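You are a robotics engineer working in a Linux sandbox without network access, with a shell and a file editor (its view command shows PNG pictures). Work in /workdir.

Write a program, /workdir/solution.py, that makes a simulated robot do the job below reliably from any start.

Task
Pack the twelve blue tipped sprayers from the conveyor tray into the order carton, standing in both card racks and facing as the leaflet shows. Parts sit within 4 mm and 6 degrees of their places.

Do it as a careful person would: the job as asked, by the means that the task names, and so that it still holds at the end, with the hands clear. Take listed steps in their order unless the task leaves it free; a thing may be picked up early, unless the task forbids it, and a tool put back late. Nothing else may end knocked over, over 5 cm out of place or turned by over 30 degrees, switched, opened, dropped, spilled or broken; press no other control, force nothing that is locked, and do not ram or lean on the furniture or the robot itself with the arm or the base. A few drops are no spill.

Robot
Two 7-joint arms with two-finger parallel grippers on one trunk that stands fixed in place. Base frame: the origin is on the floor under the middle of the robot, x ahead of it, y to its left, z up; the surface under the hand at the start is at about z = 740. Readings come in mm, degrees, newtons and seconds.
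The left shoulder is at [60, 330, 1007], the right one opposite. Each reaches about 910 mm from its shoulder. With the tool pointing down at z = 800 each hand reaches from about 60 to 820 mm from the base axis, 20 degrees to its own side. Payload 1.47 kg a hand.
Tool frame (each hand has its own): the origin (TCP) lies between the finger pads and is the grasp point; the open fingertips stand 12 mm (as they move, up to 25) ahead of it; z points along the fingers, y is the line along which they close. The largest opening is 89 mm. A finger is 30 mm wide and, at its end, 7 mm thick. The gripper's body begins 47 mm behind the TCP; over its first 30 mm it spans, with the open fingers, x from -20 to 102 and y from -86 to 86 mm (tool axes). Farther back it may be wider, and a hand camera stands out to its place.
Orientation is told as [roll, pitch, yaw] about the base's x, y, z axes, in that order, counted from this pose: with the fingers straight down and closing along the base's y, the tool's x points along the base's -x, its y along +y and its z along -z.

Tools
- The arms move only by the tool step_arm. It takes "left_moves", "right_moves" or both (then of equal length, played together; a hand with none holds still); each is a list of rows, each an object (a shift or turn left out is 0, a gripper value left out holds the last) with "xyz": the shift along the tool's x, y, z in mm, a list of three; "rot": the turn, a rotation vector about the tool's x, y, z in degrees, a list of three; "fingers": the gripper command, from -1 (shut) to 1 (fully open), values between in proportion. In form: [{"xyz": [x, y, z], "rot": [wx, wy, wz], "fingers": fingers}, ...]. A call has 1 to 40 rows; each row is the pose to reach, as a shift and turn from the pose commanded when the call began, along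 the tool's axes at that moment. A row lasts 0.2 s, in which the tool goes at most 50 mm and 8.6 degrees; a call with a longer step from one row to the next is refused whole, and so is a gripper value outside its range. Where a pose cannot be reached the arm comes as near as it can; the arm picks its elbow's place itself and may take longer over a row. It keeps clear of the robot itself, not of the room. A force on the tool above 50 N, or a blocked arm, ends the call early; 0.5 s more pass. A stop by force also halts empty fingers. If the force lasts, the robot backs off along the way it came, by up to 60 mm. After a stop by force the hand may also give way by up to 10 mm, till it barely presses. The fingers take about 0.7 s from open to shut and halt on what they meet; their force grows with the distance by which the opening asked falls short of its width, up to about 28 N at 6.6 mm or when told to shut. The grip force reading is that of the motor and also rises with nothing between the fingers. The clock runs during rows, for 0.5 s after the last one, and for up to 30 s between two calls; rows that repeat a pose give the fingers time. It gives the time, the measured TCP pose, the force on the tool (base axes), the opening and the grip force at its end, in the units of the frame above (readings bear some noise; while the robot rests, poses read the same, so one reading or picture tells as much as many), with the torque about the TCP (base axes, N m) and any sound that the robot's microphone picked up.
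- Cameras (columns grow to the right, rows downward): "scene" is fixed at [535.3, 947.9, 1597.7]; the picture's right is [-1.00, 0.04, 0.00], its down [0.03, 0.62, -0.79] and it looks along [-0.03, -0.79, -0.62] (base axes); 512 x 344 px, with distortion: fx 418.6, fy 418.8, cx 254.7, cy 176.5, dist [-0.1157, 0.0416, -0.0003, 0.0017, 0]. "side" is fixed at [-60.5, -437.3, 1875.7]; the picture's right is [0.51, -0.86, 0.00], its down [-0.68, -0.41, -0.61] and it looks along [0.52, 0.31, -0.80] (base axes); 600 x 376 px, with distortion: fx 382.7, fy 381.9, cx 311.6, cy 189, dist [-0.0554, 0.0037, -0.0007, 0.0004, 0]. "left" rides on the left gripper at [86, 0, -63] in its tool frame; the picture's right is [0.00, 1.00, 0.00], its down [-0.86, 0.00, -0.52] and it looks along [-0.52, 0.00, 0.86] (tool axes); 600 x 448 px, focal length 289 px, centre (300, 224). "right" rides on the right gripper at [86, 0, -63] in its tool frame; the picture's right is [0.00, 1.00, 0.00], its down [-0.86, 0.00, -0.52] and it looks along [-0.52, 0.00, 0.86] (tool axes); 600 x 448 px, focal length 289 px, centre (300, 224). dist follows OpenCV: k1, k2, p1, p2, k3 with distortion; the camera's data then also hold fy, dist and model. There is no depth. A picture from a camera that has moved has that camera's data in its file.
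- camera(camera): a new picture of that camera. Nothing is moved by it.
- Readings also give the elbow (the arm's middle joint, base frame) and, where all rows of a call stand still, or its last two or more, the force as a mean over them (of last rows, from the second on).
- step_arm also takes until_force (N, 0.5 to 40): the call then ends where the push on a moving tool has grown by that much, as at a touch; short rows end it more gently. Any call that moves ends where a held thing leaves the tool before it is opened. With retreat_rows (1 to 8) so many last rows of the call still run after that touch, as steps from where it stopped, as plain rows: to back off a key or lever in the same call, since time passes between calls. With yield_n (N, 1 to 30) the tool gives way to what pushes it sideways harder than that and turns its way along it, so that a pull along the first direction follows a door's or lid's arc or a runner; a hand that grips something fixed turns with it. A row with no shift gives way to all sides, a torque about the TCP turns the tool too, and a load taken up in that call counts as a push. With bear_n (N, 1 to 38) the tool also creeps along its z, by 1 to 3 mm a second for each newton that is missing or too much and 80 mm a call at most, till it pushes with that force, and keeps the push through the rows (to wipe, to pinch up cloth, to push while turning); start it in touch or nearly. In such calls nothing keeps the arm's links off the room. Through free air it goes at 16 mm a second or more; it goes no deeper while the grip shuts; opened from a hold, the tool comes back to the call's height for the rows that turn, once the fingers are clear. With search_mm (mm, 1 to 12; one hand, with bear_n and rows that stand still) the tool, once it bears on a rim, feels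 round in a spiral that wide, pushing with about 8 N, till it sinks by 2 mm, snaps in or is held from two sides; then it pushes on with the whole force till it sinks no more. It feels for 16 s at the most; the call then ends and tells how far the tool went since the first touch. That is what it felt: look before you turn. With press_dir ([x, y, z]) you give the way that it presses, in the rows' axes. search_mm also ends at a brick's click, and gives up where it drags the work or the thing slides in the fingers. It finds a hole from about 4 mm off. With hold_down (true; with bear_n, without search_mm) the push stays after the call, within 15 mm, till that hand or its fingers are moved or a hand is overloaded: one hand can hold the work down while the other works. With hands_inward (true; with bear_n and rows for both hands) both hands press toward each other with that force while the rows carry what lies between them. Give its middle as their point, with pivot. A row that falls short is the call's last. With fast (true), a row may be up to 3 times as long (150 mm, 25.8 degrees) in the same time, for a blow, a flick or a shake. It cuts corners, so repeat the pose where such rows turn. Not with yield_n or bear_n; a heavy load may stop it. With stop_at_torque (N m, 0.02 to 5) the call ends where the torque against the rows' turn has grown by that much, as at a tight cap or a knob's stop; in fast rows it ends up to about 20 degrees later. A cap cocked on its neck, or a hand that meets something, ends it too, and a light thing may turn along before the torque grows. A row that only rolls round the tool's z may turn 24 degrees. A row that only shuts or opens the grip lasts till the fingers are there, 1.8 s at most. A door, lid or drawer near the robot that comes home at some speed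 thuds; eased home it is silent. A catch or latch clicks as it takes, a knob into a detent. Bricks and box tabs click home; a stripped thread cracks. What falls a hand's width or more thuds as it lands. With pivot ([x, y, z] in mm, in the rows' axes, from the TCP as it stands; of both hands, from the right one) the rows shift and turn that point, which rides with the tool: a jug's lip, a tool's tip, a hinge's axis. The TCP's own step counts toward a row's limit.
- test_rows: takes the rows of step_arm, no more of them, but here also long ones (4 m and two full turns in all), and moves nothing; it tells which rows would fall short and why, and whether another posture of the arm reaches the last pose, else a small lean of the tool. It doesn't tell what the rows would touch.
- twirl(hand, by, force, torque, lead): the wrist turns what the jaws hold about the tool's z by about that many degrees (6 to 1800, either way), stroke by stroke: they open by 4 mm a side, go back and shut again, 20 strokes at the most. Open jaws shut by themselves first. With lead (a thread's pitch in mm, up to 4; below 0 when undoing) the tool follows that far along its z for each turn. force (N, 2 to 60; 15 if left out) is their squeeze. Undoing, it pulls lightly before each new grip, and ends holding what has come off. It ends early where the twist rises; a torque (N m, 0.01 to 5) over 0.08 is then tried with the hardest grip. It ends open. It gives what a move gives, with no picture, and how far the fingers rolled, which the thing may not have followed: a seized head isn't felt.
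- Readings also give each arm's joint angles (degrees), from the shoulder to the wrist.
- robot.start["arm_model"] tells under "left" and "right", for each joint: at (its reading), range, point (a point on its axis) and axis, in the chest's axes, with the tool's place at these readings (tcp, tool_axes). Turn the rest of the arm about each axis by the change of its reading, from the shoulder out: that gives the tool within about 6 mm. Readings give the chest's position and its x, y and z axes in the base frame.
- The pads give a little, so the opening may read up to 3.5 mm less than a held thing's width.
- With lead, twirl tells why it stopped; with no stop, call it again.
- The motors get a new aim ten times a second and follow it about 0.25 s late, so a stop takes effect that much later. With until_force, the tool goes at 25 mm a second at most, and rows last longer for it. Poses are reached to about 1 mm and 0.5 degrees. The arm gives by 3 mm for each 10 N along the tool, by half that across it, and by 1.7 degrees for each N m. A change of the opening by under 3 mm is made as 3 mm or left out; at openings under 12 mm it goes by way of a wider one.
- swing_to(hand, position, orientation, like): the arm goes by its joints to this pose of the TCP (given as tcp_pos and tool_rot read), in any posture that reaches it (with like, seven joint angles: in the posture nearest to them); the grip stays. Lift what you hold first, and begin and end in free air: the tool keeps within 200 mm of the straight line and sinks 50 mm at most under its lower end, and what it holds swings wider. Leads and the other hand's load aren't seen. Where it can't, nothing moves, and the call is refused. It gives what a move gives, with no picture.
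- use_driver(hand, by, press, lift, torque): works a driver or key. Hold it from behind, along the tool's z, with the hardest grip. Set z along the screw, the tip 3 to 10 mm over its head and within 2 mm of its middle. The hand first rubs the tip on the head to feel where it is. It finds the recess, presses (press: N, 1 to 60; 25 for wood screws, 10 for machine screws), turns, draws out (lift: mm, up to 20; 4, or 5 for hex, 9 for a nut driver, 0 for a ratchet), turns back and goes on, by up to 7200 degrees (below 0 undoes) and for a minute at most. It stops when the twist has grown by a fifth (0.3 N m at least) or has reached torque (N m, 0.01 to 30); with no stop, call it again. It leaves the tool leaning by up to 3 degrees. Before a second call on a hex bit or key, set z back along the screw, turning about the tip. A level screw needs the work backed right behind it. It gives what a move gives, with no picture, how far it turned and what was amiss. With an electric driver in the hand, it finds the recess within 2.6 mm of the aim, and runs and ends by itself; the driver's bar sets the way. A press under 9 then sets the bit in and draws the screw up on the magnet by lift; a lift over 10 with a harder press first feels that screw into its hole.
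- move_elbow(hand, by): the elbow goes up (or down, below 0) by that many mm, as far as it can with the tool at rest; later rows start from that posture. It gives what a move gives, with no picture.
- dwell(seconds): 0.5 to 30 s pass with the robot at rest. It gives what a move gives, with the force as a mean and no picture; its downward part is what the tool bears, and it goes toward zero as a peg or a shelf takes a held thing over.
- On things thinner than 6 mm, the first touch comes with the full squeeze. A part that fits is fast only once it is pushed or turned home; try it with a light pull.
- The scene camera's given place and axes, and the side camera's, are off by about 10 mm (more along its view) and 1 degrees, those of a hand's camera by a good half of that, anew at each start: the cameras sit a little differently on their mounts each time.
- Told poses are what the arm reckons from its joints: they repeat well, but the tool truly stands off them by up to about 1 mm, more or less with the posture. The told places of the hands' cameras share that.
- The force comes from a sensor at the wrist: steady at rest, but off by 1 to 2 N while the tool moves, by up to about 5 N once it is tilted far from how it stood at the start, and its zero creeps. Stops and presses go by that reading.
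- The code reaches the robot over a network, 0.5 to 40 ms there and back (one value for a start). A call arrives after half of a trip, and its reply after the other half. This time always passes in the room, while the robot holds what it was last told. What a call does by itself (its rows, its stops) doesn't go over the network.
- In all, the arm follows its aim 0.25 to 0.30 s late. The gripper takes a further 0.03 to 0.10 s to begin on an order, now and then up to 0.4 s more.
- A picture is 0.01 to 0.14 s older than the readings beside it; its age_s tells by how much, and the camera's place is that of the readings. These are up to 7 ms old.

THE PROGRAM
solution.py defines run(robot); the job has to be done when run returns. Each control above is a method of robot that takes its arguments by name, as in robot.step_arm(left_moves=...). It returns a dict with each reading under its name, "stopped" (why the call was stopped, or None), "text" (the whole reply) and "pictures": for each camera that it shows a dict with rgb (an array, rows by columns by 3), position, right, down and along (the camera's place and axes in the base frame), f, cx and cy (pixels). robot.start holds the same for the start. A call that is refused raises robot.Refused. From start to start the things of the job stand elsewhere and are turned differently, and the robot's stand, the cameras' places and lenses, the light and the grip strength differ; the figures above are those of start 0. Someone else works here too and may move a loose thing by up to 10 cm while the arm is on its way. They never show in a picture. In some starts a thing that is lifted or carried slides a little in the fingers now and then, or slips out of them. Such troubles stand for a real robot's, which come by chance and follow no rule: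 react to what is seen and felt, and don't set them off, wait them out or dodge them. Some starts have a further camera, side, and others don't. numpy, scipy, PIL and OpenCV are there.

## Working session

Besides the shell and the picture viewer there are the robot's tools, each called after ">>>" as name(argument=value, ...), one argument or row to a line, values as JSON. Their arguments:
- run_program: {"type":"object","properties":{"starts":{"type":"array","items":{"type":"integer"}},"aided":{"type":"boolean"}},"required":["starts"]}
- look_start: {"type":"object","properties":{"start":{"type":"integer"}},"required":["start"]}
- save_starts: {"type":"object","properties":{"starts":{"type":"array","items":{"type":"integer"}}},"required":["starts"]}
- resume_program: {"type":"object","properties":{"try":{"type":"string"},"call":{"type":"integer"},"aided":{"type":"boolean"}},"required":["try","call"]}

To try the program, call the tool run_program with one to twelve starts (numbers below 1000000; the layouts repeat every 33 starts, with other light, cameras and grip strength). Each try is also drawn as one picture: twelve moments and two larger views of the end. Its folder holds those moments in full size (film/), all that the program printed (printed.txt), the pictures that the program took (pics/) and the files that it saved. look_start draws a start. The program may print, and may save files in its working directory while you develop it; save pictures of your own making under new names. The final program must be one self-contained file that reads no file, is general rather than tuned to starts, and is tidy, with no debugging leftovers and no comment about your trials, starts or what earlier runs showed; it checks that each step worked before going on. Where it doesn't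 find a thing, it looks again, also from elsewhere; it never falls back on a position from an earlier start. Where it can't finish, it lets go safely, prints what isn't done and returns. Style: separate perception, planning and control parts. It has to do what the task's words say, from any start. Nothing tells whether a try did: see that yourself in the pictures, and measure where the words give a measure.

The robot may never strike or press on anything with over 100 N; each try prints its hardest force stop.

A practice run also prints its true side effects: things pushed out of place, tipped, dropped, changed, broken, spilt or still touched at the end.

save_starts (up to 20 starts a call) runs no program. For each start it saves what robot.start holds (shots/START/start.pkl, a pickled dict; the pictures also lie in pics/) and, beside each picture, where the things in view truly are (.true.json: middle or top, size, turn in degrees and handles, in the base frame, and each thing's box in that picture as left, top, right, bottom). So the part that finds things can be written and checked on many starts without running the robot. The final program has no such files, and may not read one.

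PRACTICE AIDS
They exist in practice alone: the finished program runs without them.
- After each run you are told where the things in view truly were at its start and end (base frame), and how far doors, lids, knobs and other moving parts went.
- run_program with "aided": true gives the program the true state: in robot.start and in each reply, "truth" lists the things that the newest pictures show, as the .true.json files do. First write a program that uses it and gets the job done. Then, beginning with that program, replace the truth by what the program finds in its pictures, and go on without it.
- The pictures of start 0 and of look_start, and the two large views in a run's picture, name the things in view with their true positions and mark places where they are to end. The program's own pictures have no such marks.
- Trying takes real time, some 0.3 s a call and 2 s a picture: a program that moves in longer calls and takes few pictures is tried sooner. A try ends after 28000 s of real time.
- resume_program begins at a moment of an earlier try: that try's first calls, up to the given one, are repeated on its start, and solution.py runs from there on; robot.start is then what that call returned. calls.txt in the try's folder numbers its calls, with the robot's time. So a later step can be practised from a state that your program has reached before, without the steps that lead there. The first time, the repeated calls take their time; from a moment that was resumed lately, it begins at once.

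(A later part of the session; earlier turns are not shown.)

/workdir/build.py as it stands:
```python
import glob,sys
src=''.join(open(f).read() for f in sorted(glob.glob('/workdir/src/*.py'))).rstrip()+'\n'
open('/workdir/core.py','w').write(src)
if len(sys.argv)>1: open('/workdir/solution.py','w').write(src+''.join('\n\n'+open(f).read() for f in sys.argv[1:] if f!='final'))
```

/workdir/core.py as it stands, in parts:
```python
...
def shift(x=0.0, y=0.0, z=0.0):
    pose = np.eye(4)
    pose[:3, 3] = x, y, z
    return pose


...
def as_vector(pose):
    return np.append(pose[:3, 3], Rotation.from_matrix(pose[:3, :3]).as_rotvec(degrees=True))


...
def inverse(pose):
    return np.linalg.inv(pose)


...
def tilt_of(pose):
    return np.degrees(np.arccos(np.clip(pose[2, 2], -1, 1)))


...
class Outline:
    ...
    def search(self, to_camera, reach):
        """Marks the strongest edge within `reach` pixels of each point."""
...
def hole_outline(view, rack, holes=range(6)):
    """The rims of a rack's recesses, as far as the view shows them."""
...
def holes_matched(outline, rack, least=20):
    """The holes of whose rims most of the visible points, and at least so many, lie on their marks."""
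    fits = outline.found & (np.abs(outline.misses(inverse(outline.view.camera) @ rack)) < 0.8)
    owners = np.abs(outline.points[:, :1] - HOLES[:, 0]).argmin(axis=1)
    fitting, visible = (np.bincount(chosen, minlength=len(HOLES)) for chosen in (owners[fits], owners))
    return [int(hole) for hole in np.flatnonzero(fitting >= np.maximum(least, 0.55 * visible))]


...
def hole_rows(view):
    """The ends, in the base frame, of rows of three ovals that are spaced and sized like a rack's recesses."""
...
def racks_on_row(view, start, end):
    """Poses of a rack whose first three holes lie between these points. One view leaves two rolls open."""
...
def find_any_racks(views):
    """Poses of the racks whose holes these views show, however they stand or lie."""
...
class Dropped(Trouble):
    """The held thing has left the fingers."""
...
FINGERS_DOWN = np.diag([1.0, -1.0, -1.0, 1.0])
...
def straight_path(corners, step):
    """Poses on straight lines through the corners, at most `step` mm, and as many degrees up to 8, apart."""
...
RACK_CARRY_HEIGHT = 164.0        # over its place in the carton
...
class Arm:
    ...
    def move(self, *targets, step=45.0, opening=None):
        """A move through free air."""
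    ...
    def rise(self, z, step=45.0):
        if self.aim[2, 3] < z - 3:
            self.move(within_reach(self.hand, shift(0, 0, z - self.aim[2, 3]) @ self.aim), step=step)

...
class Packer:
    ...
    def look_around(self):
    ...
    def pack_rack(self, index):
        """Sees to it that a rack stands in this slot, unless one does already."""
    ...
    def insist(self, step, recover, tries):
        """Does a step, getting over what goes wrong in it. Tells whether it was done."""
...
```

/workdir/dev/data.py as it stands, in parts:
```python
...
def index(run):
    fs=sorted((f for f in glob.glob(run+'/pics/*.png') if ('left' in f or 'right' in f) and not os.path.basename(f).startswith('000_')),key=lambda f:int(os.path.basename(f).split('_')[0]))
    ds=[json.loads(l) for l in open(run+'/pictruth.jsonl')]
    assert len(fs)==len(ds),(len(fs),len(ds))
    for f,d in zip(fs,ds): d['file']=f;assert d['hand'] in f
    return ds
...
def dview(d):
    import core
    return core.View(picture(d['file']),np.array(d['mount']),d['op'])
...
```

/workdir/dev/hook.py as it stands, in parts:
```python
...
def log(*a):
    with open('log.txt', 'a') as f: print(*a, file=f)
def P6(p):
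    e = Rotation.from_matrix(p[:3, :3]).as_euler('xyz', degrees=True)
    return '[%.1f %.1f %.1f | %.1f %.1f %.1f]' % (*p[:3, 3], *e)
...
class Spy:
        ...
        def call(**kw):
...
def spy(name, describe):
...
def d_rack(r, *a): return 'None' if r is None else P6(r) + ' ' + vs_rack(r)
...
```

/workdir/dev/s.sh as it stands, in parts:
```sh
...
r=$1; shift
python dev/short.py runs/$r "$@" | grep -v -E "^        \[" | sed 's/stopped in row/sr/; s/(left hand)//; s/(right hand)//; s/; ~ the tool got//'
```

```bash
cd /workdir && cat > /tmp/t.py <<'EOF'
import sys,time; sys.path[:0]=['.','dev']
from core import *; from data import *; import draw
np.set_printoptions(precision=1,suppress=True,linewidth=200)
for run,lo in (('021_start5',-8),('025_start5',0),('026_start8',0),('021_start8',-8)):
  D=index('runs/'+run)[lo:]; views=[dview(d) for d in D]
  print(run,[(r[:3,3],round(tilt_of(r))) for r in find_any_racks(views)])
  for d,view in zip(D,views):
    for row in hole_rows(view):
        if row[:,2].max()>830 or row[:,2].min()<740 or abs(row[0,2]-814)<10: continue
        print('  ',d['n'],row[0],row[1])
        for ends in (row,row[::-1]):
            for p in racks_on_row(view,*ends):
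                o=hole_outline(view,p); o.search(inverse(view.camera)@p,1.5)
                print('       ',p[:3,3],'tilt %.0f'%tilt_of(p),holes_matched(o,p))
EOF
python /tmp/t.py
```

```text
021_start5 [(array([ 572. , -648.4,  814.4]), 3)]
025_start5 [(array([ 572.1, -648.8,  814.8]), 2), (array([ 584.5, -204. ,  792.3]), 97)]
   2 [ 715.4 -203.8  803.7] [ 618.6 -207.   797.1]
        [ 584.6 -204.1  792.1] tilt 97 [0, 1, 2, 3, 4, 5]
        [ 750.7 -207.4  805.7] tilt 98 [0, 1, 2]
026_start8 [(array([ 541.4, -558.8,  813.8]), 1), (array([ 567.7, -441.9,  787.9]), 96)]
   12 [ 695.1 -450.1  788.5] [ 598.2 -451.8  794. ]
        [ 567.7 -442.2  788.3] tilt 96 [0, 1, 2, 3, 4, 5]
        [ 731.  -442.9  771. ] tilt 97 [0, 1, 2]
021_start8 [(array([ 541.2, -558.6,  814.1]), 1)]
```

```bash
cd /workdir && cat > dev/x_drop2.py <<'EOF'
import os, warnings; warnings.simplefilter('ignore')
RNG = np.random.default_rng(int.from_bytes(os.urandom(4), 'little'))
spy('find_any_racks', lambda r, *a: '; '.join(d_rack(p) for p in r))
spy('plan_righting', lambda r, *a: ' '.join(P6(p @ FINGERS_DOWN) for p in r))
_lower = Packer.lower_rack
DROPS = {0: 0, 1: 0}
def lower(self, slot, entry):
    arm = self.right
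    index = int(entry > -10)
    if DROPS[index] >= 2: return _lower(self, slot, entry)
    DROPS[index] += 1
    tool = lambda x, y, h: self.rack_offset @ slot @ shift(x, y, h) @ inverse(arm.held)
    arm.move(shift(0, 0, 40) @ arm.aim, step=15)
    arm.rise(tool(0, 0, RACK_CARRY_HEIGHT)[2, 3], step=25)
    path = straight_path([arm.aim, tool(0, entry, RACK_CARRY_HEIGHT)], 30)
    y = self.carton[1, 3] + RNG.uniform(-200, -25)
    path += path[-1:] * 4
    k = next((i for i, p in enumerate(path) if p[1, 3] > y), len(path) - 3)
    rows = [{'xyz': v[:3], 'rot': v[3:], 'fingers': -1 if i < k - 1 else -0.7} for i, v in enumerate(as_vector(inverse(arm.aim) @ p).tolist() for p in path[1:])]
    arm.call(arm.robot.step_arm, right_moves=rows); arm.held = None; arm.aim = arm.pose
    log('XD drop', index, 'at y %.0f' % (y - self.carton[1, 3]))
    raise Dropped('test')
Packer.lower_rack = lower
def _run(robot):
    pk = Packer(robot)
    pk.look_around()
    ok = all(pk.insist(lambda: pk.pack_rack(index), pk.after_rack_trouble, 10) for index in (0, 1))
    log('XD result', ok, [P6(inverse(pk.carton) @ r) for r in pk.racks], P6(pk.carton))
    print('OK' if ok else 'FAILED')
EOF
python build.py dev/hook.py dev/x_drop2.py
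```

```text
(no output)
```

>>> run_program(
  starts=[1,2,7,9,12,16,18,19],
  aided=true,
)

```text
start 1: the program ran to its end; ended at 1046 s after 759 calls; force stops 0; side effects: none; picture: runs/032_start1/film.png
truly, at the start (base frame, mm): card rack middle [620.0, -228.0, 809.0], turned -86.0 degrees; blue tipped short sprayer middle [464.0, 389.0, 850.0], turned -94.0 degrees; blue tipped short sprayer middle [520.0, 389.0, 850.0], turned -87.0 degrees; blue tipped short sprayer middle [630.0, 389.0, 850.0], turned -91.0 degrees; blue tipped short sprayer middle [685.0, 389.0, 850.0], turned -93.0 degrees; blue tipped short sprayer middle [520.0, 302.0, 850.0], turned -88.0 degrees; blue tipped short sprayer middle [575.0, 302.0, 850.0], turned -90.0 degrees; card rack middle [561.0, -444.0, 809.0], turned -109.0 degrees; blue tipped short sprayer middle [630.0, 302.0, 850.0], turned -92.0 degrees; blue tipped short sprayer middle [684.0, 302.0, 850.0], turned -94.0 degrees; blue tipped short sprayer middle [465.0, 215.0, 850.0], turned -87.0 degrees; blue tipped short sprayer middle [520.0, 215.0, 850.0], turned -89.0 degrees; blue tipped short sprayer middle [575.0, 215.0, 850.0], turned -91.0 degrees; blue tipped short sprayer middle [686.0, 215.0, 850.0], turned -86.0 degrees; order carton near flap middle [412.0, 0.0, 837.0], turned to 172.0 degrees (shut -90.0, open 172.0); order carton right flap middle [585.0, -110.0, 842.0], turned to 172.0 degrees (shut -90.0, open 172.0)
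truly, at the end (base frame, mm): card rack middle [586.0, 49.0, 815.0], turned -90.0 degrees; blue tipped short sprayer middle [464.0, 389.0, 850.0], turned -94.0 degrees; blue tipped short sprayer middle [520.0, 389.0, 850.0], turned -87.0 degrees; blue tipped short sprayer middle [630.0, 389.0, 850.0], turned -91.0 degrees; blue tipped short sprayer middle [685.0, 389.0, 850.0], turned -93.0 degrees; blue tipped short sprayer middle [520.0, 302.0, 850.0], turned -88.0 degrees; blue tipped short sprayer middle [575.0, 302.0, 850.0], turned -90.0 degrees; card rack middle [584.0, -167.0, 809.0], turned -90.0 degrees; blue tipped short sprayer middle [630.0, 302.0, 850.0], turned -92.0 degrees; blue tipped short sprayer middle [684.0, 302.0, 850.0], turned -94.0 degrees; blue tipped short sprayer middle [465.0, 215.0, 850.0], turned -87.0 degrees; blue tipped short sprayer middle [520.0, 215.0, 850.0], turned -89.0 degrees; blue tipped short sprayer middle [575.0, 215.0, 850.0], turned -91.0 degrees; blue tipped short sprayer middle [686.0, 215.0, 850.0], turned -86.0 degrees; green tipped short sprayer middle [466.0, 302.0, 850.0], turned -86.0 degrees; red tipped short sprayer middle [575.0, 389.0, 850.0], turned -89.0 degrees
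truly, parts that move: order carton near flap turns from -90 (shut) to 172 (open) degrees: 172 at the start, 172 to 172 on the way, 172 at the end; order carton right flap turns from -90 (shut) to 172 (open) degrees: 172 at the start, 172 to 174 on the way, 174 at the end; order carton left flap turns from -90 (shut) to 172 (open) degrees: 172 at the start, 172 to 172 on the way, 172 at the end
Trouble: test
Trouble: test
Trouble: the right arm did not get where it should
Trouble: no rack was found on the table
Trouble: test
Trouble: a rack could not be gripped
Trouble: a rack could not be gripped
Trouble: a rack could not be gripped
Trouble: a rack could not be gripped
Trouble: a rack could not be gripped
Trouble: a rack could not be gripped
Trouble: a rack could not be gripped
Trouble: a rack could not be gripped
FAILED

start 2: the program ran to its end; ended at 316 s after 218 calls; force stops 0; side effects: card rack was dropped, not set down; card rack was dropped, not set down; picture: runs/032_start2/film.png
truly, at the start (base frame, mm): card rack middle [665.0, -406.0, 809.0], turned -85.0 degrees; blue tipped short sprayer middle [464.0, 189.0, 850.0], turned -94.0 degrees; blue tipped short sprayer middle [520.0, 189.0, 850.0], turned -87.0 degrees; blue tipped short sprayer middle [630.0, 189.0, 850.0], turned -91.0 degrees; blue tipped short sprayer middle [685.0, 189.0, 850.0], turned -93.0 degrees; blue tipped short sprayer middle [520.0, 102.0, 850.0], turned -88.0 degrees; blue tipped short sprayer middle [575.0, 102.0, 850.0], turned -90.0 degrees; card rack middle [710.0, -587.0, 809.0], turned 105.0 degrees; blue tipped short sprayer middle [630.0, 102.0, 850.0], turned -92.0 degrees; blue tipped short sprayer middle [684.0, 102.0, 850.0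], turned -94.0 degrees; blue tipped short sprayer middle [465.0, 15.0, 850.0], turned -87.0 degrees; blue tipped short sprayer middle [520.0, 15.0, 850.0], turned -89.0 degrees; blue tipped short sprayer middle [575.0, 15.0, 850.0], turned -91.0 degrees; blue tipped short sprayer middle [686.0, 15.0, 850.0], turned -86.0 degrees; order carton near flap middle [412.0, -200.0, 837.0], turned to 172.0 degrees (shut -90.0, open 172.0); order carton left flap middle [585.0, -90.0, 842.0], turned to 172.0 degrees (shut -90.0, open 172.0)
truly, at the end (base frame, mm): card rack middle [585.0, -149.0, 815.0], turned -90.0 degrees; blue tipped short sprayer middle [464.0, 189.0, 850.0], turned -94.0 degrees; blue tipped short sprayer middle [520.0, 189.0, 850.0], turned -87.0 degrees; blue tipped short sprayer middle [630.0, 189.0, 850.0], turned -91.0 degrees; blue tipped short sprayer middle [685.0, 189.0, 850.0], turned -93.0 degrees; blue tipped short sprayer middle [520.0, 102.0, 850.0], turned -88.0 degrees; blue tipped short sprayer middle [575.0, 102.0, 850.0], turned -90.0 degrees; card rack middle [585.0, -246.0, 815.0], turned 90.0 degrees; blue tipped short sprayer middle [630.0, 102.0, 850.0], turned -92.0 degrees; blue tipped short sprayer middle [684.0, 102.0, 850.0], turned -94.0 degrees; blue tipped short sprayer middle [465.0, 15.0, 850.0], turned -87.0 degrees; blue tipped short sprayer middle [520.0, 15.0, 850.0], turned -89.0 degrees; blue tipped short sprayer middle [575.0, 15.0, 850.0], turned -91.0 degrees; blue tipped short sprayer middle [686.0, 15.0, 850.0], turned -86.0 degrees; order carton right flap middle [585.0, -307.0, 842.0], turned to 174.0 degrees (shut -90.0, open 172.0); red tipped short sprayer middle [575.0, 189.0, 850.0], turned -89.0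 degrees
truly, parts that move: order carton near flap turns from -90 (shut) to 172 (open) degrees: 172 at the start, 172 to 172 on the way, 172 at the end; order carton left flap turns from -90 (shut) to 172 (open) degrees: 172 at the start, 172 to 172 on the way, 172 at the end; order carton right flap turns from -90 (shut) to 172 (open) degrees: 172 at the start, 172 to 174 on the way, 174 at the end; order carton far flap turns from -90 (shut) to 172 (open) degrees: 172 at the start, 172 to 172 on the way, 172 at the end
Trouble: test
Trouble: test
Trouble: test
Trouble: test
OK

start 7: the program ran to its end; ended at 1024 s after 653 calls; force stops 0; side effects: none; picture: runs/032_start7/film.png
truly, at the start (base frame, mm): card rack middle [611.0, -185.0, 809.0], turned -90.0 degrees; blue tipped short sprayer middle [414.0, 389.0, 850.0], turned -94.0 degrees; blue tipped short sprayer middle [470.0, 389.0, 850.0], turned -87.0 degrees; blue tipped short sprayer middle [580.0, 389.0, 850.0], turned -91.0 degrees; blue tipped short sprayer middle [634.0, 389.0, 850.0], turned -93.0 degrees; blue tipped short sprayer middle [470.0, 302.0, 850.0], turned -88.0 degrees; blue tipped short sprayer middle [525.0, 302.0, 850.0], turned -90.0 degrees; card rack middle [523.0, -405.0, 809.0], turned -83.0 degrees; blue tipped short sprayer middle [580.0, 302.0, 850.0], turned -92.0 degrees; blue tipped short sprayer middle [634.0, 302.0, 850.0], turned -94.0 degrees; blue tipped short sprayer middle [415.0, 215.0, 850.0], turned -87.0 degrees; blue tipped short sprayer middle [470.0, 215.0, 850.0], turned -89.0 degrees; blue tipped short sprayer middle [525.0, 215.0, 850.0], turned -91.0 degrees; blue tipped short sprayer middle [635.0, 215.0,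 850.0], turned -86.0 degrees; green tipped short sprayer middle [415.0, 302.0, 850.0], turned -86.0 degrees; order carton near flap middle [362.0, 0.0, 837.0], turned to 172.0 degrees (shut -90.0, open 172.0)
truly, at the end (base frame, mm): card rack middle [538.0, -319.0, 809.0], turned -90.0 degrees; blue tipped short sprayer middle [414.0, 389.0, 850.0], turned -94.0 degrees; blue tipped short sprayer middle [470.0, 389.0, 850.0], turned -87.0 degrees; blue tipped short sprayer middle [580.0, 389.0, 850.0], turned -91.0 degrees; blue tipped short sprayer middle [634.0, 389.0, 850.0], turned -93.0 degrees; blue tipped short sprayer middle [470.0, 302.0, 850.0], turned -88.0 degrees; blue tipped short sprayer middle [525.0, 302.0, 850.0], turned -90.0 degrees; card rack middle [536.0, 17.0, 793.0], turned -90.0 degrees; blue tipped short sprayer middle [580.0, 302.0, 850.0], turned -92.0 degrees; blue tipped short sprayer middle [634.0, 302.0, 850.0], turned -94.0 degrees; blue tipped short sprayer middle [415.0, 215.0, 850.0], turned -87.0 degrees; blue tipped short sprayer middle [470.0, 215.0, 850.0], turned -89.0 degrees; blue tipped short sprayer middle [525.0, 215.0, 850.0], turned -91.0 degrees; blue tipped short sprayer middle [635.0, 215.0, 850.0], turned -86.0 degrees; red tipped short sprayer middle [525.0, 389.0, 850.0], turned -89.0 degrees; green tipped short sprayer middle [415.0, 302.0, 850.0], turned -86.0 degrees
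truly, parts that move: order carton near flap turns from -90 (shut) to 172 (open) degrees: 172 at the start, 172 to 172.2 on the way, 172.2 at the end; order carton right flap turns from -90 (shut) to 172 (open) degrees: 172 at the start, 172 to 174 on the way, 174 at the end; order carton left flap turns from -90 (shut) to 172 (open) degrees: 172 at the start, 172 to 172.2 on the way, 172.2 at the end; order carton far flap turns from -90 (shut) to 172 (open) degrees: 172.1 at the start, 172.1 to 172.1 on the way, 172.1 at the end
Trouble: test
Trouble: a tumbled rack is caught
Trouble: a tumbled rack is caught
Trouble: a tumbled rack is caught
Trouble: a tumbled rack is caught
Trouble: test
Trouble: a rack does not go down to the carton's floor
Trouble: a rack does not go down to the carton's floor
Trouble: a rack does not go down to the carton's floor
Trouble: a rack does not go down to the carton's floor
FAILED

start 9: the program ran to its end; ended at 460 s after 303 calls; force stops 0; side effects: card rack was dropped, not set down; picture: runs/032_start9/film.png
truly, at the start (base frame, mm): card rack middle [684.0, -341.0, 809.0], turned -98.0 degrees; blue tipped short sprayer middle [564.0, 289.0, 850.0], turned -94.0 degrees; blue tipped short sprayer middle [620.0, 289.0, 850.0], turned -87.0 degrees; blue tipped short sprayer middle [730.0, 289.0, 850.0], turned -91.0 degrees; blue tipped short sprayer middle [784.0, 289.0, 850.0], turned -93.0 degrees; blue tipped short sprayer middle [620.0, 202.0, 850.0], turned -88.0 degrees; blue tipped short sprayer middle [675.0, 202.0, 850.0], turned -90.0 degrees; card rack middle [723.0, -520.0, 809.0], turned 91.0 degrees; blue tipped short sprayer middle [730.0, 202.0, 850.0], turned -92.0 degrees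; blue tipped short sprayer middle [784.0, 202.0, 850.0], turned -94.0 degrees; blue tipped short sprayer middle [565.0, 115.0, 850.0], turned -87.0 degrees; blue tipped short sprayer middle [620.0, 115.0, 850.0], turned -89.0 degrees; blue tipped short sprayer middle [675.0, 115.0, 850.0], turned -91.0 degrees; blue tipped short sprayer middle [786.0, 115.0, 850.0], turned -86.0 degrees; green tipped short sprayer middle [565.0, 202.0, 850.0], turned -86.0 degrees; order carton near flap middle [512.0, -100.0, 837.0], turned to 172.0 degrees (shut -90.0, open 172.0)
truly, at the end (base frame, mm): card rack middle [686.0, -148.0, 815.0], turned -90.0 degrees; blue tipped short sprayer middle [564.0, 289.0, 850.0], turned -94.0 degrees; blue tipped short sprayer middle [620.0, 289.0, 850.0], turned -87.0 degrees; blue tipped short sprayer middle [730.0, 289.0, 850.0], turned -91.0 degrees; blue tipped short sprayer middle [784.0, 289.0, 850.0], turned -93.0 degrees; blue tipped short sprayer middle [620.0, 202.0, 850.0], turned -88.0 degrees; blue tipped short sprayer middle [675.0, 202.0, 850.0], turned -90.0 degrees; card rack middle [684.0, -50.0, 815.0], turned 90.0 degrees; blue tipped short sprayer middle [730.0, 202.0, 850.0], turned -92.0 degrees; blue tipped short sprayer middle [784.0, 202.0, 850.0], turned -94.0 degrees; blue tipped short sprayer middle [565.0, 115.0, 850.0], turned -87.0 degrees; blue tipped short sprayer middle [620.0, 115.0, 850.0], turned -89.0 degrees; blue tipped short sprayer middle [675.0, 115.0, 850.0], turned -91.0 degrees; blue tipped short sprayer middle [786.0, 115.0, 850.0], turned -86.0 degrees; green tipped short sprayer middle [565.0, 202.0, 850.0], turned -86.0 degrees; red tipped short sprayer middle [675.0, 289.0, 850.0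], turned -89.0 degrees
truly, parts that move: order carton near flap turns from -90 (shut) to 172 (open) degrees: 172 at the start, 172 to 172 on the way, 172 at the end; order carton right flap turns from -90 (shut) to 172 (open) degrees: 172 at the start, 172 to 173.9 on the way, 173.9 at the end; order carton left flap turns from -90 (shut) to 172 (open) degrees: 172 at the start, 172 to 172 on the way, 172 at the end
Trouble: test
Trouble: test
Trouble: no rack was found on the table
Trouble: test
Trouble: test
OK

start 12: the program ran to its end; ended at 410 s after 277 calls; force stops 0; side effects: card rack was dropped, not set down; card rack was dropped, not set down; picture: runs/032_start12/film.png
truly, at the start (base frame, mm): card rack middle [562.0, -362.0, 809.0], turned -89.0 degrees; blue tipped short sprayer middle [464.0, 239.0, 850.0], turned -94.0 degrees; blue tipped short sprayer middle [520.0, 239.0, 850.0], turned -87.0 degrees; blue tipped short sprayer middle [630.0, 239.0, 850.0], turned -91.0 degrees; blue tipped short sprayer middle [685.0, 239.0, 850.0], turned -93.0 degrees; blue tipped short sprayer middle [520.0, 152.0, 850.0], turned -88.0 degrees; blue tipped short sprayer middle [575.0, 152.0, 850.0], turned -90.0 degrees; card rack middle [576.0, -531.0, 809.0], turned -84.0 degrees; blue tipped short sprayer middle [630.0, 152.0, 850.0], turned -92.0 degrees; blue tipped short sprayer middle [684.0, 152.0, 850.0], turned -94.0 degrees; blue tipped short sprayer middle [465.0, 65.0, 850.0], turned -87.0 degrees; blue tipped short sprayer middle [520.0, 65.0, 850.0], turned -89.0 degrees; blue tipped short sprayer middle [575.0, 65.0, 850.0], turned -91.0 degrees; blue tipped short sprayer middle [686.0, 65.0,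 850.0], turned -86.0 degrees; green tipped short sprayer middle [466.0, 152.0, 850.0], turned -86.0 degrees; red tipped short sprayer middle [575.0, 239.0, 850.0], turned -89.0 degrees
truly, at the end (base frame, mm): card rack middle [585.0, -100.0, 815.0], turned -90.0 degrees; blue tipped short sprayer middle [464.0, 239.0, 850.0], turned -94.0 degrees; blue tipped short sprayer middle [520.0, 239.0, 850.0], turned -87.0 degrees; blue tipped short sprayer middle [630.0, 239.0, 850.0], turned -91.0 degrees; blue tipped short sprayer middle [685.0, 239.0, 850.0], turned -93.0 degrees; blue tipped short sprayer middle [520.0, 152.0, 850.0], turned -88.0 degrees; blue tipped short sprayer middle [575.0, 152.0, 850.0], turned -90.0 degrees; card rack middle [585.0, -196.0, 815.0], turned -90.0 degrees; blue tipped short sprayer middle [630.0, 152.0, 850.0], turned -92.0 degrees; blue tipped short sprayer middle [684.0, 152.0, 850.0], turned -94.0 degrees; blue tipped short sprayer middle [465.0, 65.0, 850.0], turned -87.0 degrees; blue tipped short sprayer middle [520.0, 65.0, 850.0], turned -89.0 degrees; blue tipped short sprayer middle [575.0, 65.0, 850.0], turned -91.0 degrees; blue tipped short sprayer middle [686.0, 65.0, 850.0], turned -86.0 degrees; red tipped short sprayer middle [575.0, 239.0, 850.0], turned -89.0 degrees; green tipped short sprayer middle [466.0, 152.0, 850.0], turned -86.0 degrees
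truly, parts that move: order carton near flap turns from -90 (shut) to 172 (open) degrees: 172 at the start, 172 to 172 on the way, 172 at the end; order carton right flap turns from -90 (shut) to 172 (open) degrees: 172 at the start, 172 to 174 on the way, 174 at the end; order carton left flap turns from -90 (shut) to 172 (open) degrees: 172 at the start, 172 to 172 on the way, 172 at the end
Trouble: test
Trouble: test
Trouble: test
Trouble: test
OK

start 16: the program ran to its end; ended at 492 s after 311 calls; force stops 0; side effects: none; picture: runs/032_start16/film.png
truly, at the start (base frame, mm): card rack middle [608.0, -312.0, 809.0], turned -82.0 degrees; blue tipped short sprayer middle [464.0, 289.0, 850.0], turned -94.0 degrees; blue tipped short sprayer middle [520.0, 289.0, 850.0], turned -87.0 degrees; blue tipped short sprayer middle [630.0, 289.0, 850.0], turned -91.0 degrees; blue tipped short sprayer middle [684.0, 289.0, 850.0], turned -93.0 degrees; blue tipped short sprayer middle [520.0, 202.0, 850.0], turned -88.0 degrees; blue tipped short sprayer middle [575.0, 202.0, 850.0], turned -90.0 degrees; card rack middle [603.0, -496.0, 809.0], turned -102.0 degrees; blue tipped short sprayer middle [630.0, 202.0, 850.0], turned -92.0 degrees; blue tipped short sprayer middle [684.0, 202.0, 850.0], turned -94.0 degrees; blue tipped short sprayer middle [465.0, 115.0, 850.0], turned -87.0 degrees; blue tipped short sprayer middle [520.0, 115.0, 850.0], turned -89.0 degrees; blue tipped short sprayer middle [575.0, 115.0, 850.0], turned -91.0 degrees; blue tipped short sprayer middle [686.0, 115.0, 850.0], turned -86.0 degrees; green tipped short sprayer middle [465.0, 202.0, 850.0], turned -86.0 degrees; red tipped short sprayer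 middle [575.0, 289.0, 850.0], turned -89.0 degrees
truly, at the end (base frame, mm): card rack middle [584.0, -53.0, 815.0], turned -90.0 degrees; blue tipped short sprayer middle [464.0, 289.0, 850.0], turned -94.0 degrees; blue tipped short sprayer middle [520.0, 289.0, 850.0], turned -87.0 degrees; blue tipped short sprayer middle [630.0, 289.0, 850.0], turned -91.0 degrees; blue tipped short sprayer middle [684.0, 289.0, 850.0], turned -93.0 degrees; blue tipped short sprayer middle [520.0, 202.0, 850.0], turned -88.0 degrees; blue tipped short sprayer middle [575.0, 202.0, 850.0], turned -90.0 degrees; card rack middle [585.0, -150.0, 815.0], turned -90.0 degrees; blue tipped short sprayer middle [630.0, 202.0, 850.0], turned -92.0 degrees; blue tipped short sprayer middle [684.0, 202.0, 850.0], turned -94.0 degrees; blue tipped short sprayer middle [465.0, 115.0, 850.0], turned -87.0 degrees; blue tipped short sprayer middle [520.0, 115.0, 850.0], turned -89.0 degrees; blue tipped short sprayer middle [575.0, 115.0, 850.0], turned -91.0 degrees; blue tipped short sprayer middle [686.0, 115.0, 850.0], turned -86.0 degrees; red tipped short sprayer middle [575.0, 289.0, 850.0], turned -89.0 degrees; green tipped short sprayer middle [465.0, 202.0, 850.0], turned -86.0 degrees
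truly, parts that move: order carton near flap turns from -90 (shut) to 172 (open) degrees: 172 at the start, 172 to 172 on the way, 172 at the end; order carton right flap turns from -90 (shut) to 172 (open) degrees: 172 at the start, 172 to 174 on the way, 174 at the end; order carton left flap turns from -90 (shut) to 172 (open) degrees: 172 at the start, 172 to 172 on the way, 172 at the end
Trouble: test
Trouble: test
Trouble: test
Trouble: test
OK

start 18: the program ran to its end; ended at 786 s after 493 calls; force stops 0; side effects: none; picture: runs/032_start18/film.png
truly, at the start (base frame, mm): card rack middle [683.0, -383.0, 809.0], turned -111.0 degrees; blue tipped short sprayer middle [514.0, 239.0, 850.0], turned -94.0 degrees; blue tipped short sprayer middle [570.0, 239.0, 850.0], turned -87.0 degrees; blue tipped short sprayer middle [680.0, 239.0, 850.0], turned -91.0 degrees; blue tipped short sprayer middle [735.0, 239.0, 850.0], turned -93.0 degrees; blue tipped short sprayer middle [570.0, 152.0, 850.0], turned -88.0 degrees; blue tipped short sprayer middle [625.0, 152.0, 850.0], turned -90.0 degrees; card rack middle [673.0, -611.0, 809.0], turned -77.0 degrees; blue tipped short sprayer middle [680.0, 152.0, 850.0], turned -92.0 degrees; blue tipped short sprayer middle [734.0, 152.0, 850.0], turned -94.0 degrees; blue tipped short sprayer middle [515.0, 65.0, 850.0], turned -87.0 degrees; blue tipped short sprayer middle [570.0, 65.0, 850.0], turned -89.0 degrees; blue tipped short sprayer middle [625.0, 65.0, 850.0], turned -91.0 degrees; blue tipped short sprayer middle [736.0, 65.0, 850.0], turned -86.0 degrees; order carton near flap middle [462.0, -150.0, 837.0], turned to 172.0 degrees (shut -90.0, open 172.0); order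 carton right flap middle [635.0, -260.0, 842.0], turned to 172.0 degrees (shut -90.0, open 172.0)
truly, at the end (base frame, mm): card rack middle [636.0, -404.0, 809.0], turned -90.0 degrees; blue tipped short sprayer middle [514.0, 239.0, 850.0], turned -94.0 degrees; blue tipped short sprayer middle [570.0, 239.0, 850.0], turned -87.0 degrees; blue tipped short sprayer middle [680.0, 239.0, 850.0], turned -91.0 degrees; blue tipped short sprayer middle [735.0, 239.0, 850.0], turned -93.0 degrees; blue tipped short sprayer middle [570.0, 152.0, 850.0], turned -88.0 degrees; blue tipped short sprayer middle [625.0, 152.0, 850.0], turned -90.0 degrees; card rack middle [673.0, -611.0, 809.0], turned -77.0 degrees; blue tipped short sprayer middle [680.0, 152.0, 850.0], turned -92.0 degrees; blue tipped short sprayer middle [734.0, 152.0, 850.0], turned -94.0 degrees; blue tipped short sprayer middle [515.0, 65.0, 850.0], turned -87.0 degrees; blue tipped short sprayer middle [570.0, 65.0, 850.0], turned -89.0 degrees; blue tipped short sprayer middle [625.0, 65.0, 850.0], turned -91.0 degrees; blue tipped short sprayer middle [736.0, 65.0, 850.0], turned -86.0 degrees; red tipped short sprayer middle [625.0, 239.0, 850.0], turned -89.0 degrees; green tipped short sprayer middle [516.0, 152.0, 850.0], turned -86.0 degrees
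truly, parts that move: order carton near flap turns from -90 (shut) to 172 (open) degrees: 172 at the start, 172 to 172.3 on the way, 172.3 at the end; order carton right flap turns from -90 (shut) to 172 (open) degrees: 172 at the start, 172 to 172.9 on the way, 172.9 at the end; order carton left flap turns from -90 (shut) to 172 (open) degrees: 172 at the start, 172 to 172.3 on the way, 172.3 at the end; order carton far flap turns from -90 (shut) to 172 (open) degrees: 172 at the start, 172 to 172 on the way, 172 at the end
Trouble: test
Trouble: test
Trouble: a rack does not go down to the carton's floor
Trouble: a rack does not go down to the carton's floor
Trouble: a rack does not go down to the carton's floor
Trouble: a rack does not go down to the carton's floor
Trouble: a rack does not go down to the carton's floor
Trouble: a rack does not go down to the carton's floor
Trouble: a rack does not go down to the carton's floor
Trouble: a rack does not go down to the carton's floor
FAILED

start 19: the program ran to its end; ended at 605 s after 381 calls; force stops 0; side effects: none; picture: runs/032_start19/film.png
truly, at the start (base frame, mm): card rack middle [727.0, -338.0, 809.0], turned -89.0 degrees; blue tipped short sprayer middle [564.0, 289.0, 850.0], turned -94.0 degrees; blue tipped short sprayer middle [620.0, 289.0, 850.0], turned -87.0 degrees; blue tipped short sprayer middle [730.0, 289.0, 850.0], turned -91.0 degrees; blue tipped short sprayer middle [784.0, 289.0, 850.0], turned -93.0 degrees; blue tipped short sprayer middle [620.0, 202.0, 850.0], turned -88.0 degrees; blue tipped short sprayer middle [675.0, 202.0, 850.0], turned -90.0 degrees; card rack middle [667.0, -484.0, 809.0], turned -101.0 degrees; blue tipped short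 sprayer middle [730.0, 202.0, 850.0], turned -92.0 degrees; blue tipped short sprayer middle [784.0, 202.0, 850.0], turned -94.0 degrees; blue tipped short sprayer middle [565.0, 115.0, 850.0], turned -87.0 degrees; blue tipped short sprayer middle [620.0, 115.0, 850.0], turned -89.0 degrees; blue tipped short sprayer middle [675.0, 115.0, 850.0], turned -91.0 degrees; blue tipped short sprayer middle [786.0, 115.0, 850.0], turned -86.0 degrees; green tipped short sprayer middle [565.0, 202.0, 850.0], turned -86.0 degrees; order carton near flap middle [512.0, -100.0, 837.0], turned to 172.0 degrees (shut -90.0, open 172.0)
truly, at the end (base frame, mm): card rack middle [687.0, -148.0, 815.0], turned -90.0 degrees; blue tipped short sprayer middle [564.0, 289.0, 850.0], turned -94.0 degrees; blue tipped short sprayer middle [620.0, 289.0, 850.0], turned -87.0 degrees; blue tipped short sprayer middle [730.0, 289.0, 850.0], turned -91.0 degrees; blue tipped short sprayer middle [784.0, 289.0, 850.0], turned -93.0 degrees; blue tipped short sprayer middle [620.0, 202.0, 850.0], turned -88.0 degrees; blue tipped short sprayer middle [675.0, 202.0, 850.0], turned -90.0 degrees; card rack middle [688.0, -51.0, 815.0], turned -90.0 degrees; blue tipped short sprayer middle [730.0, 202.0, 850.0], turned -92.0 degrees; blue tipped short sprayer middle [784.0, 202.0, 850.0], turned -94.0 degrees; blue tipped short sprayer middle [565.0, 115.0, 850.0], turned -87.0 degrees; blue tipped short sprayer middle [620.0, 115.0, 850.0], turned -89.0 degrees; blue tipped short sprayer middle [675.0, 115.0, 850.0], turned -91.0 degrees; blue tipped short sprayer middle [786.0, 115.0, 850.0], turned -86.0 degrees; green tipped short sprayer middle [565.0, 202.0, 850.0], turned -86.0 degrees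; red tipped short sprayer middle [675.0, 289.0, 850.0], turned -89.0 degrees
truly, parts that move: order carton near flap turns from -90 (shut) to 172 (open) degrees: 172 at the start, 172 to 172.1 on the way, 172.1 at the end; order carton right flap turns from -90 (shut) to 172 (open) degrees: 172 at the start, 172 to 174 on the way, 174 at the end; order carton left flap turns from -90 (shut) to 172 (open) degrees: 172 at the start, 172 to 172.1 on the way, 172.1 at the end; order carton far flap turns from -90 (shut) to 172 (open) degrees: 172 at the start, 172 to 172 on the way, 172 at the end
Trouble: test
Trouble: test
Trouble: test
Trouble: a tumbled rack could not be gripped
Trouble: test
OK
```

```bash
cd /workdir && for s in 2 9 12 16 19; do echo == $s; grep -E "XD|find_any|TROUBLE|release_rack" runs/032_start$s/log.txt | grep -v "TROUBLE Dropped test" | grep -v -E "back_off|rise<" | sed -E 's/ err \[[^]]*\] yaw [-0-9.]* tilt [0-9.]*//g; s/ F \[.*//; s/ +> find_any_racks [0-9.]*s/ ANY/; s/\.[0-9]//g; s/set_fingers<release_rack<//' | cut -c1-150; done
```

```text
== 2
XD drop 0 at y -137
 ANY [638 -412 813 | -0 -0 8]/0; [709 -588 813 | -0 -0 14]/0
XD drop 0 at y -185
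 ANY [637 -391 813 | -0 -0 -2]/0; [709 -588 813 | -0 -0 14]/0
111 t157 r lower_rack 1 [586, -151, 863] [-0, 0, -90]
XD drop 1 at y -182
 ANY [585 -150 819 | 0 -0 -0]/0; [616 -409 786 | 96 -0 -1]/90
155 t230 r stand_rack_up 1 [585, -495, 861] [0, -43, -90]
 ANY [585 -150 819 | 0 -0 -0]/0; [584 -497 813 | -0 -0 -0]/0
XD drop 1 at y -36
 ANY [585 -149 819 | 0 -0 -0]/0; [585 -245 819 | -0 -0 0]/0
213 t309 r shift_rack 1 [585, -248, 896] [-0, 0, -90]
XD result True ['[-0 49 74 | 0 0 -0]', '[0 -47 74 | 0 -0 -0]'] [585 -200 746 | 0 0 -0]
== 9
XD drop 0 at y -126
 ANY [724 -521 813 | 0 -0 0]/0; [678 -310 813 | 0 -0 1]/0
XD drop 0 at y -173
 ANY [724 -522 813 | 0 -0 0]/0; [680 -407 788 | 97 -0 -2]/90
110 t160 r lower_rack 1 [686, -52, 863] [0, 0, -90]
TROUBLE Trouble no rack was found on the table ['pack_rack']
 ANY [687 -52 819 | -0 -0 -0]/0; [680 -406 788 | 97 0 -2]/90
149 t227 r stand_rack_up 1 [686, -397, 862] [0, -44, -90]
 ANY [687 -52 820 | -0 -0 -0]/0; [686 -409 813 | -0 -0 -0]/0
XD drop 1 at y -79
 ANY [687 -51 819 | -0 -0 -0]/0; [686 -166 870 | -42 -0 -0]/41
211 t327 r stand_rack_up 1 [686, -318, 854] [0, 29, -89]
 ANY [687 -300 813 | 0 -0 0]/0; [686 -50 820 | -0 -0 -0]/0
XD drop 1 at y -190
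 ANY [687 -297 813 | 0 -0 0]/0; [686 -50 819 | -0 -0 -0]/0
287 t437 r lower_rack 1 [686, -148, 863] [0, 0, -90]
298 t453 r shift_rack 1 [684, -51, 897] [0, 0, -90]
XD result True ['[0 48 74 | -0 -0 0]', '[1 -49 74 | -0 -0 0]'] [684 -100 746 | 0 0 -0]
== 12
XD drop 0 at y -143
 ANY [578 -348 814 | 0 -0 -0]/0; [576 -530 814 | 1 -0 6]/0
XD drop 0 at y -94
 ANY [576 -531 814 | 0 -0 6]/0; [586 -218 864 | -56 0 -0]/50
95 t139 r stand_rack_up 1 [585, -368, 857] [-0, 29, -89]
 ANY [577 -530 814 | 0 -0 6]/0; [586 -346 814 | 0 -0 -0]/0
139 t205 r lower_rack 1 [585, -100, 864] [0, 0, -90]
XD drop 1 at y -67
 ANY [585 -100 819 | -0 -0 -0]/0; [584 -222 872 | -52 0 0]/47
184 t279 r stand_rack_up 1 [585, -366, 857] [0, 29, -90]
 ANY [585 -100 819 | -1 -0 -0]/0; [585 -345 814 | 0 -0 0]/0
XD drop 1 at y -167
 ANY [585 -328 814 | -0 -0 -1]/0; [585 -100 819 | -0 -0 -0]/0
261 t387 r lower_rack 1 [586, -198, 864] [0, -0, -90]
272 t402 r shift_rack 1 [585, -196, 897] [0, -0, -90]
XD result True ['[0 48 74 | -0 0 0]', '[0 -47 74 | -0 -0 -0]'] [585 -149 746 | 0 0 -0]
== 16
XD drop 0 at y -181
 ANY [603 -496 814 | 1 -0 -11]/0; [599 -280 814 | -0 0 -0]/0
XD drop 0 at y -73
 ANY [603 -496 814 | 1 -0 -11]/0; [579 -160 925 | -20 -15 0]/25
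96 t146 r stand_rack_up 1 [585, -308, 856] [0, 14, -90]
 ANY [585 -300 814 | 0 0 0]/0; [603 -496 814 | 1 -0 -11]/0
140 t215 r lower_rack 1 [586, -50, 864] [-0, -0, -89]
151 t231 r shift_rack 1 [585, -50, 897] [0, 0, -90]
XD drop 1 at y -182
 ANY [585 -51 820 | -1 0 0]/0; [586 -288 787 | 98 -0 -0]/90
195 t309 r stand_rack_up 1 [585, -395, 862] [0, -43, -90]
 ANY [585 -405 814 | -0 0 0]/0; [585 -51 820 | -1 0 0]/0
XD drop 1 at y -122
 ANY [585 -51 820 | -0 0 0]/0; [586 -234 863 | 59 -0 -0]/53
257 t414 r stand_rack_up 1 [586, -379, 860] [-0, -15, -90]
 ANY [586 -394 814 | -0 0 0]/0; [584 -53 820 | -0 0 0]/0
306 t484 r lower_rack 1 [584, -149, 864] [0, -0, -89]
XD result True ['[0 47 74 | -0 0 -0]', '[0 -49 74 | -0 -0 0]'] [584 -101 746 | 0 0 0]
== 19
XD drop 0 at y -32
 ANY [667 -484 814 | 1 -0 -11]/0; [672 -126 912 | -58 -17 16]/58
66 t105 r stand_rack_up 1 [684, -317, 856] [0, 29, -89]
 ANY [684 -297 814 | 0 0 -0]/0; [667 -484 814 | 1 -0 -11]/0
XD drop 0 at y -84
 ANY [667 -485 814 | 1 -0 -11]/0; [707 -254 885 | 55 -4 -3]/52
134 t214 r stand_rack_up 1 [686, -642, 857] [0, 30, 90]
 ANY [667 -484 814 | 1 -0 -11]/0; [686 -663 814 | 2 -0 0]/0
178 t284 r lower_rack 1 [685, -52, 864] [-0, -0, -90]
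XD drop 1 at y -116
 ANY [685 -53 820 | -1 0 -0]/0; [692 -198 927 | -2 11 12]/12
TROUBLE Trouble a tumbled rack could not be gripped ['stand_rack_up', 'sort_out_racks', 'pack_rack']
 ANY [685 -54 820 | -0 0 -0]/0; [694 -202 926 | 2 10 11]/11
246 t401 r stand_rack_up 1 [684, -361, 860] [0, -0, -89]
 ANY [684 -357 815 | -0 0 0]/0; [687 -53 820 | -1 0 -0]/0
XD drop 1 at y -33
 ANY [685 -151 887 | 8 0 -0]/9; [687 -50 820 | -0 -0 -0]/0
322 t518 r stand_rack_up 1 [685, -359, 858] [0, 0, -90]
 ANY [685 -360 815 | -1 0 -0]/0; [687 -51 820 | -1 0 0]/0
365 t581 r lower_rack 1 [686, -150, 862] [0, -0, -90]
376 t597 r shift_rack 1 [686, -148, 897] [-0, 0, -90]
XD result True ['[1 49 74 | -0 0 -0]', '[0 -47 74 | -0 0 0]'] [685 -101 746 | 0 0 -0]
```

```bash
cd /workdir && f() { sed -E 's/ q \[[^]]*\]//; s/stopped in row [0-9]* \(right hand\)://; s/; ~ the tool got//' | cut -c1-190; }; L=runs/032_start1/log.txt; n=$(grep -n "did not get where" $L | head -1 | cut -d: -f1); sed -n "$((n-5)),${n}p" $L | f; echo ...; n=$(grep -n "could not be gripped" $L | head -1 | cut -d: -f1); sed -n "$((n-9)),${n}p" $L | f; echo == 18;  L=runs/032_start18/log.txt; grep -E "XD|find_any" $L | head -5 | f; n=$(grep -n "does not go down" $L | head -1 | cut -d: -f1); sed -n "$((n-18)),${n}p" $L | grep -v -E "aim-err|PIC" | f
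```

```text
119 t175 r touch<feel<pull_free 7 [598.8, -208.0, 1011.9] [-0.2, 0.0, -100.4] F [-0.7, 0.3, -1.0] op 4.0
120 t177 r touch<feel<pull_free 7 [599.1, -208.1, 1037.1] [-0.2, 0.0, -100.4] F [-0.7, 0.1, -1.0] op 4.0
121 t179 r touch<feel<pull_free 9 [598.9, -207.7, 1071.3] [-0.2, 0.0, -100.4] F [-0.8, 0.4, -1.2] op 4.0
122 t182 r move<stand_rack_up<sort_out_racks 10 [586.8, -263.2, 922.4] [0.3, 0.2, -90.9] F [-2.1, -4.4, 7.9] op 4.0
123 t183 r move<stand_rack_up<sort_out_racks 3 [586.8, -264.1, 920.5] [0.6, -0.3, -90.5] F [-1.5, -8.1, 11.2] op 4.0
TROUBLE Trouble the right arm did not get where it should ['move', 'stand_rack_up', 'sort_out_racks', 'pack_rack']
...
332 PIC right look<look_from<take_rack<pack_rack
    > find_racks 0.1s [582.9 -167.2 814.0 | -0.0 0.0 -0.3] err [-1.1 -0.2  0. ] yaw -0.3 tilt 0.0/0
333 t506 r move<look_from<take_rack 6 [583.8, -167.4, 902.9] [0.1, 0.0, -90.4] F [-0.8, 1.0, 0.2] op 40.0
334 PIC right look<look_from<take_rack<pack_rack
    > rack_is_at 0.0s True
335 t509 r touch<feel<take_rack 12 [582.9, -166.7, 857.3] [0.0, 0.0, -90.4] F [-0.7, 0.7, 0.4] op 40.0
336 PIC right look<take_rack<pack_rack
    > rack_is_at 0.0s False
337 t511 r move<rise<take_rack 6 [583.1, -166.6, 902.1] [0.1, 0.0, -90.4] F [-0.7, 0.3, 0.2] op 40.0
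TROUBLE Trouble a rack could not be gripped ['take_rack', 'pack_rack']
== 18
XD drop 0 at y -156
    > find_any_racks 1.5s [600.5 -325.0 813.7 | -0.1 -0.0 -3.1] err [-0.5  0.  -0.3] yaw -0.1 tilt 0.1/0; [672.8 -611.4 814.3 | 0.9 0.1 12.8] err [-0.2 -0.4  0.3] yaw -0.2 tilt 0.9/0
XD drop 0 at y -56
    > find_any_racks 1.1s [672.8 -611.5 814.0 | 1.1 -0.0 12.8] err [-0.2 -0.4  0. ] yaw -0.2 tilt 1.1/0; [643.9 -169.3 894.8 | -64.5 10.5 -16.7] err [-0.8 -1.5  0.6] yaw -16.7 tilt 65.0/59
    > find_any_racks 1.7s [634.5 -403.4 814.1 | -0.7 0.0 0.2] err [-0.5 -0.4  0.1] yaw 0.2 tilt 0.7/0; [673.0 -611.4 814.0 | 1.1 -0.1 12.8] err [-0.1 -0.3 -0. ] yaw -0.2 tilt 1.1/0
133 t193 r move<rise<lower_rack 8 [635.0, -402.6, 1027.9] [0.0, -0.1, -89.8] F [-0.1, -0.2, -0.6] op 4.1
134 t195 r move<lower_rack<lower 10 [634.7, -180.8, 1027.8] [-0.1, -0.1, -89.8] F [0.1, 0.2, -0.7] op 4.1
    > fit_held_rack 0.0s [634.5 -181.5 984.6 | 0.2 0.1 0.2] err [-0.6  0.5 -0.4] yaw 0.2 tilt 0.2/0 vs expected [0.3 0.1 0.2 | 0.4 0.1 0.1]
136 t196 r move<lower_rack<lower 3 [633.8, -180.2, 1019.7] [-0.1, -0.1, -89.8] F [0.2, -0.1, -0.7] op 4.1
137 t199 r touch<feel<lower_rack 11 [634.4, -180.5, 993.1] [0.3, -0.3, -90.3] F [0.0, 0.0, -0.8] op 4.1
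138 t202 r touch<feel<lower_rack 25 [634.4, -180.4, 950.4] [-0.3, -0.4, -89.8] F [-0.4, -0.2, -0.9] op 4.1  TOUCH
139 t203 r touch<feel<lower_rack 31 [634.1, -180.3, 947.2] [-0.1, -0.3, -89.9] F [0.5, 0.7, -1.6] op 4.1  TOUCH
140 t204 r touch<feel<lower_rack 30 [634.3, -181.1, 945.9] [-0.2, -0.4, -89.9] F [0.2, 0.2, -1.9] op 4.1  TOUCH
141 t206 r touch<feel<lower_rack 29 [634.6, -180.2, 935.1] [-0.1, -0.3, -89.8] F [0.1, 0.3, -1.2] op 4.1  TOUCH
142 t207 r touch<feel<lower_rack 25 [634.5, -180.4, 934.8] [0.0, -0.3, -89.9] F [-0.5, -0.4, -0.5] op 4.1  TOUCH
143 t212 r touch<feel<lower_rack 22 [634.3, -100.6, 880.2] [0.1, -0.3, -90.0] F [-0.4, 0.3, -0.8] op 4.1
144 t213 r touch<feel<lower_rack 3 [634.3, -100.6, 880.0] [0.1, -0.3, -90.0] F [-0.5, 0.1, -0.9] op 4.1
    > fit_held_rack 0.1s None
146 t214 r touch<feel<lower_rack 7 [634.3, -100.6, 877.5] [-0.2, -0.4, -90.0] F [-0.4, 0.2, -0.1] op 4.1  TOUCH
147 t216 r touch<feel<lower_rack 6 [634.5, -100.6, 877.1] [-0.3, -0.5, -90.0] F [1.0, 0.2, 0.1] op 4.1  TOUCH
148 t217 r touch<lower_rack<lower 10 [634.5, -100.6, 877.0] [-0.3, -0.5, -90.0] F [1.6, 0.3, 1.0] op 4.1  TOUCH
TROUBLE Trouble a rack does not go down to the carton's floor ['lower_rack', 'lower', 'pack_rack']
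```

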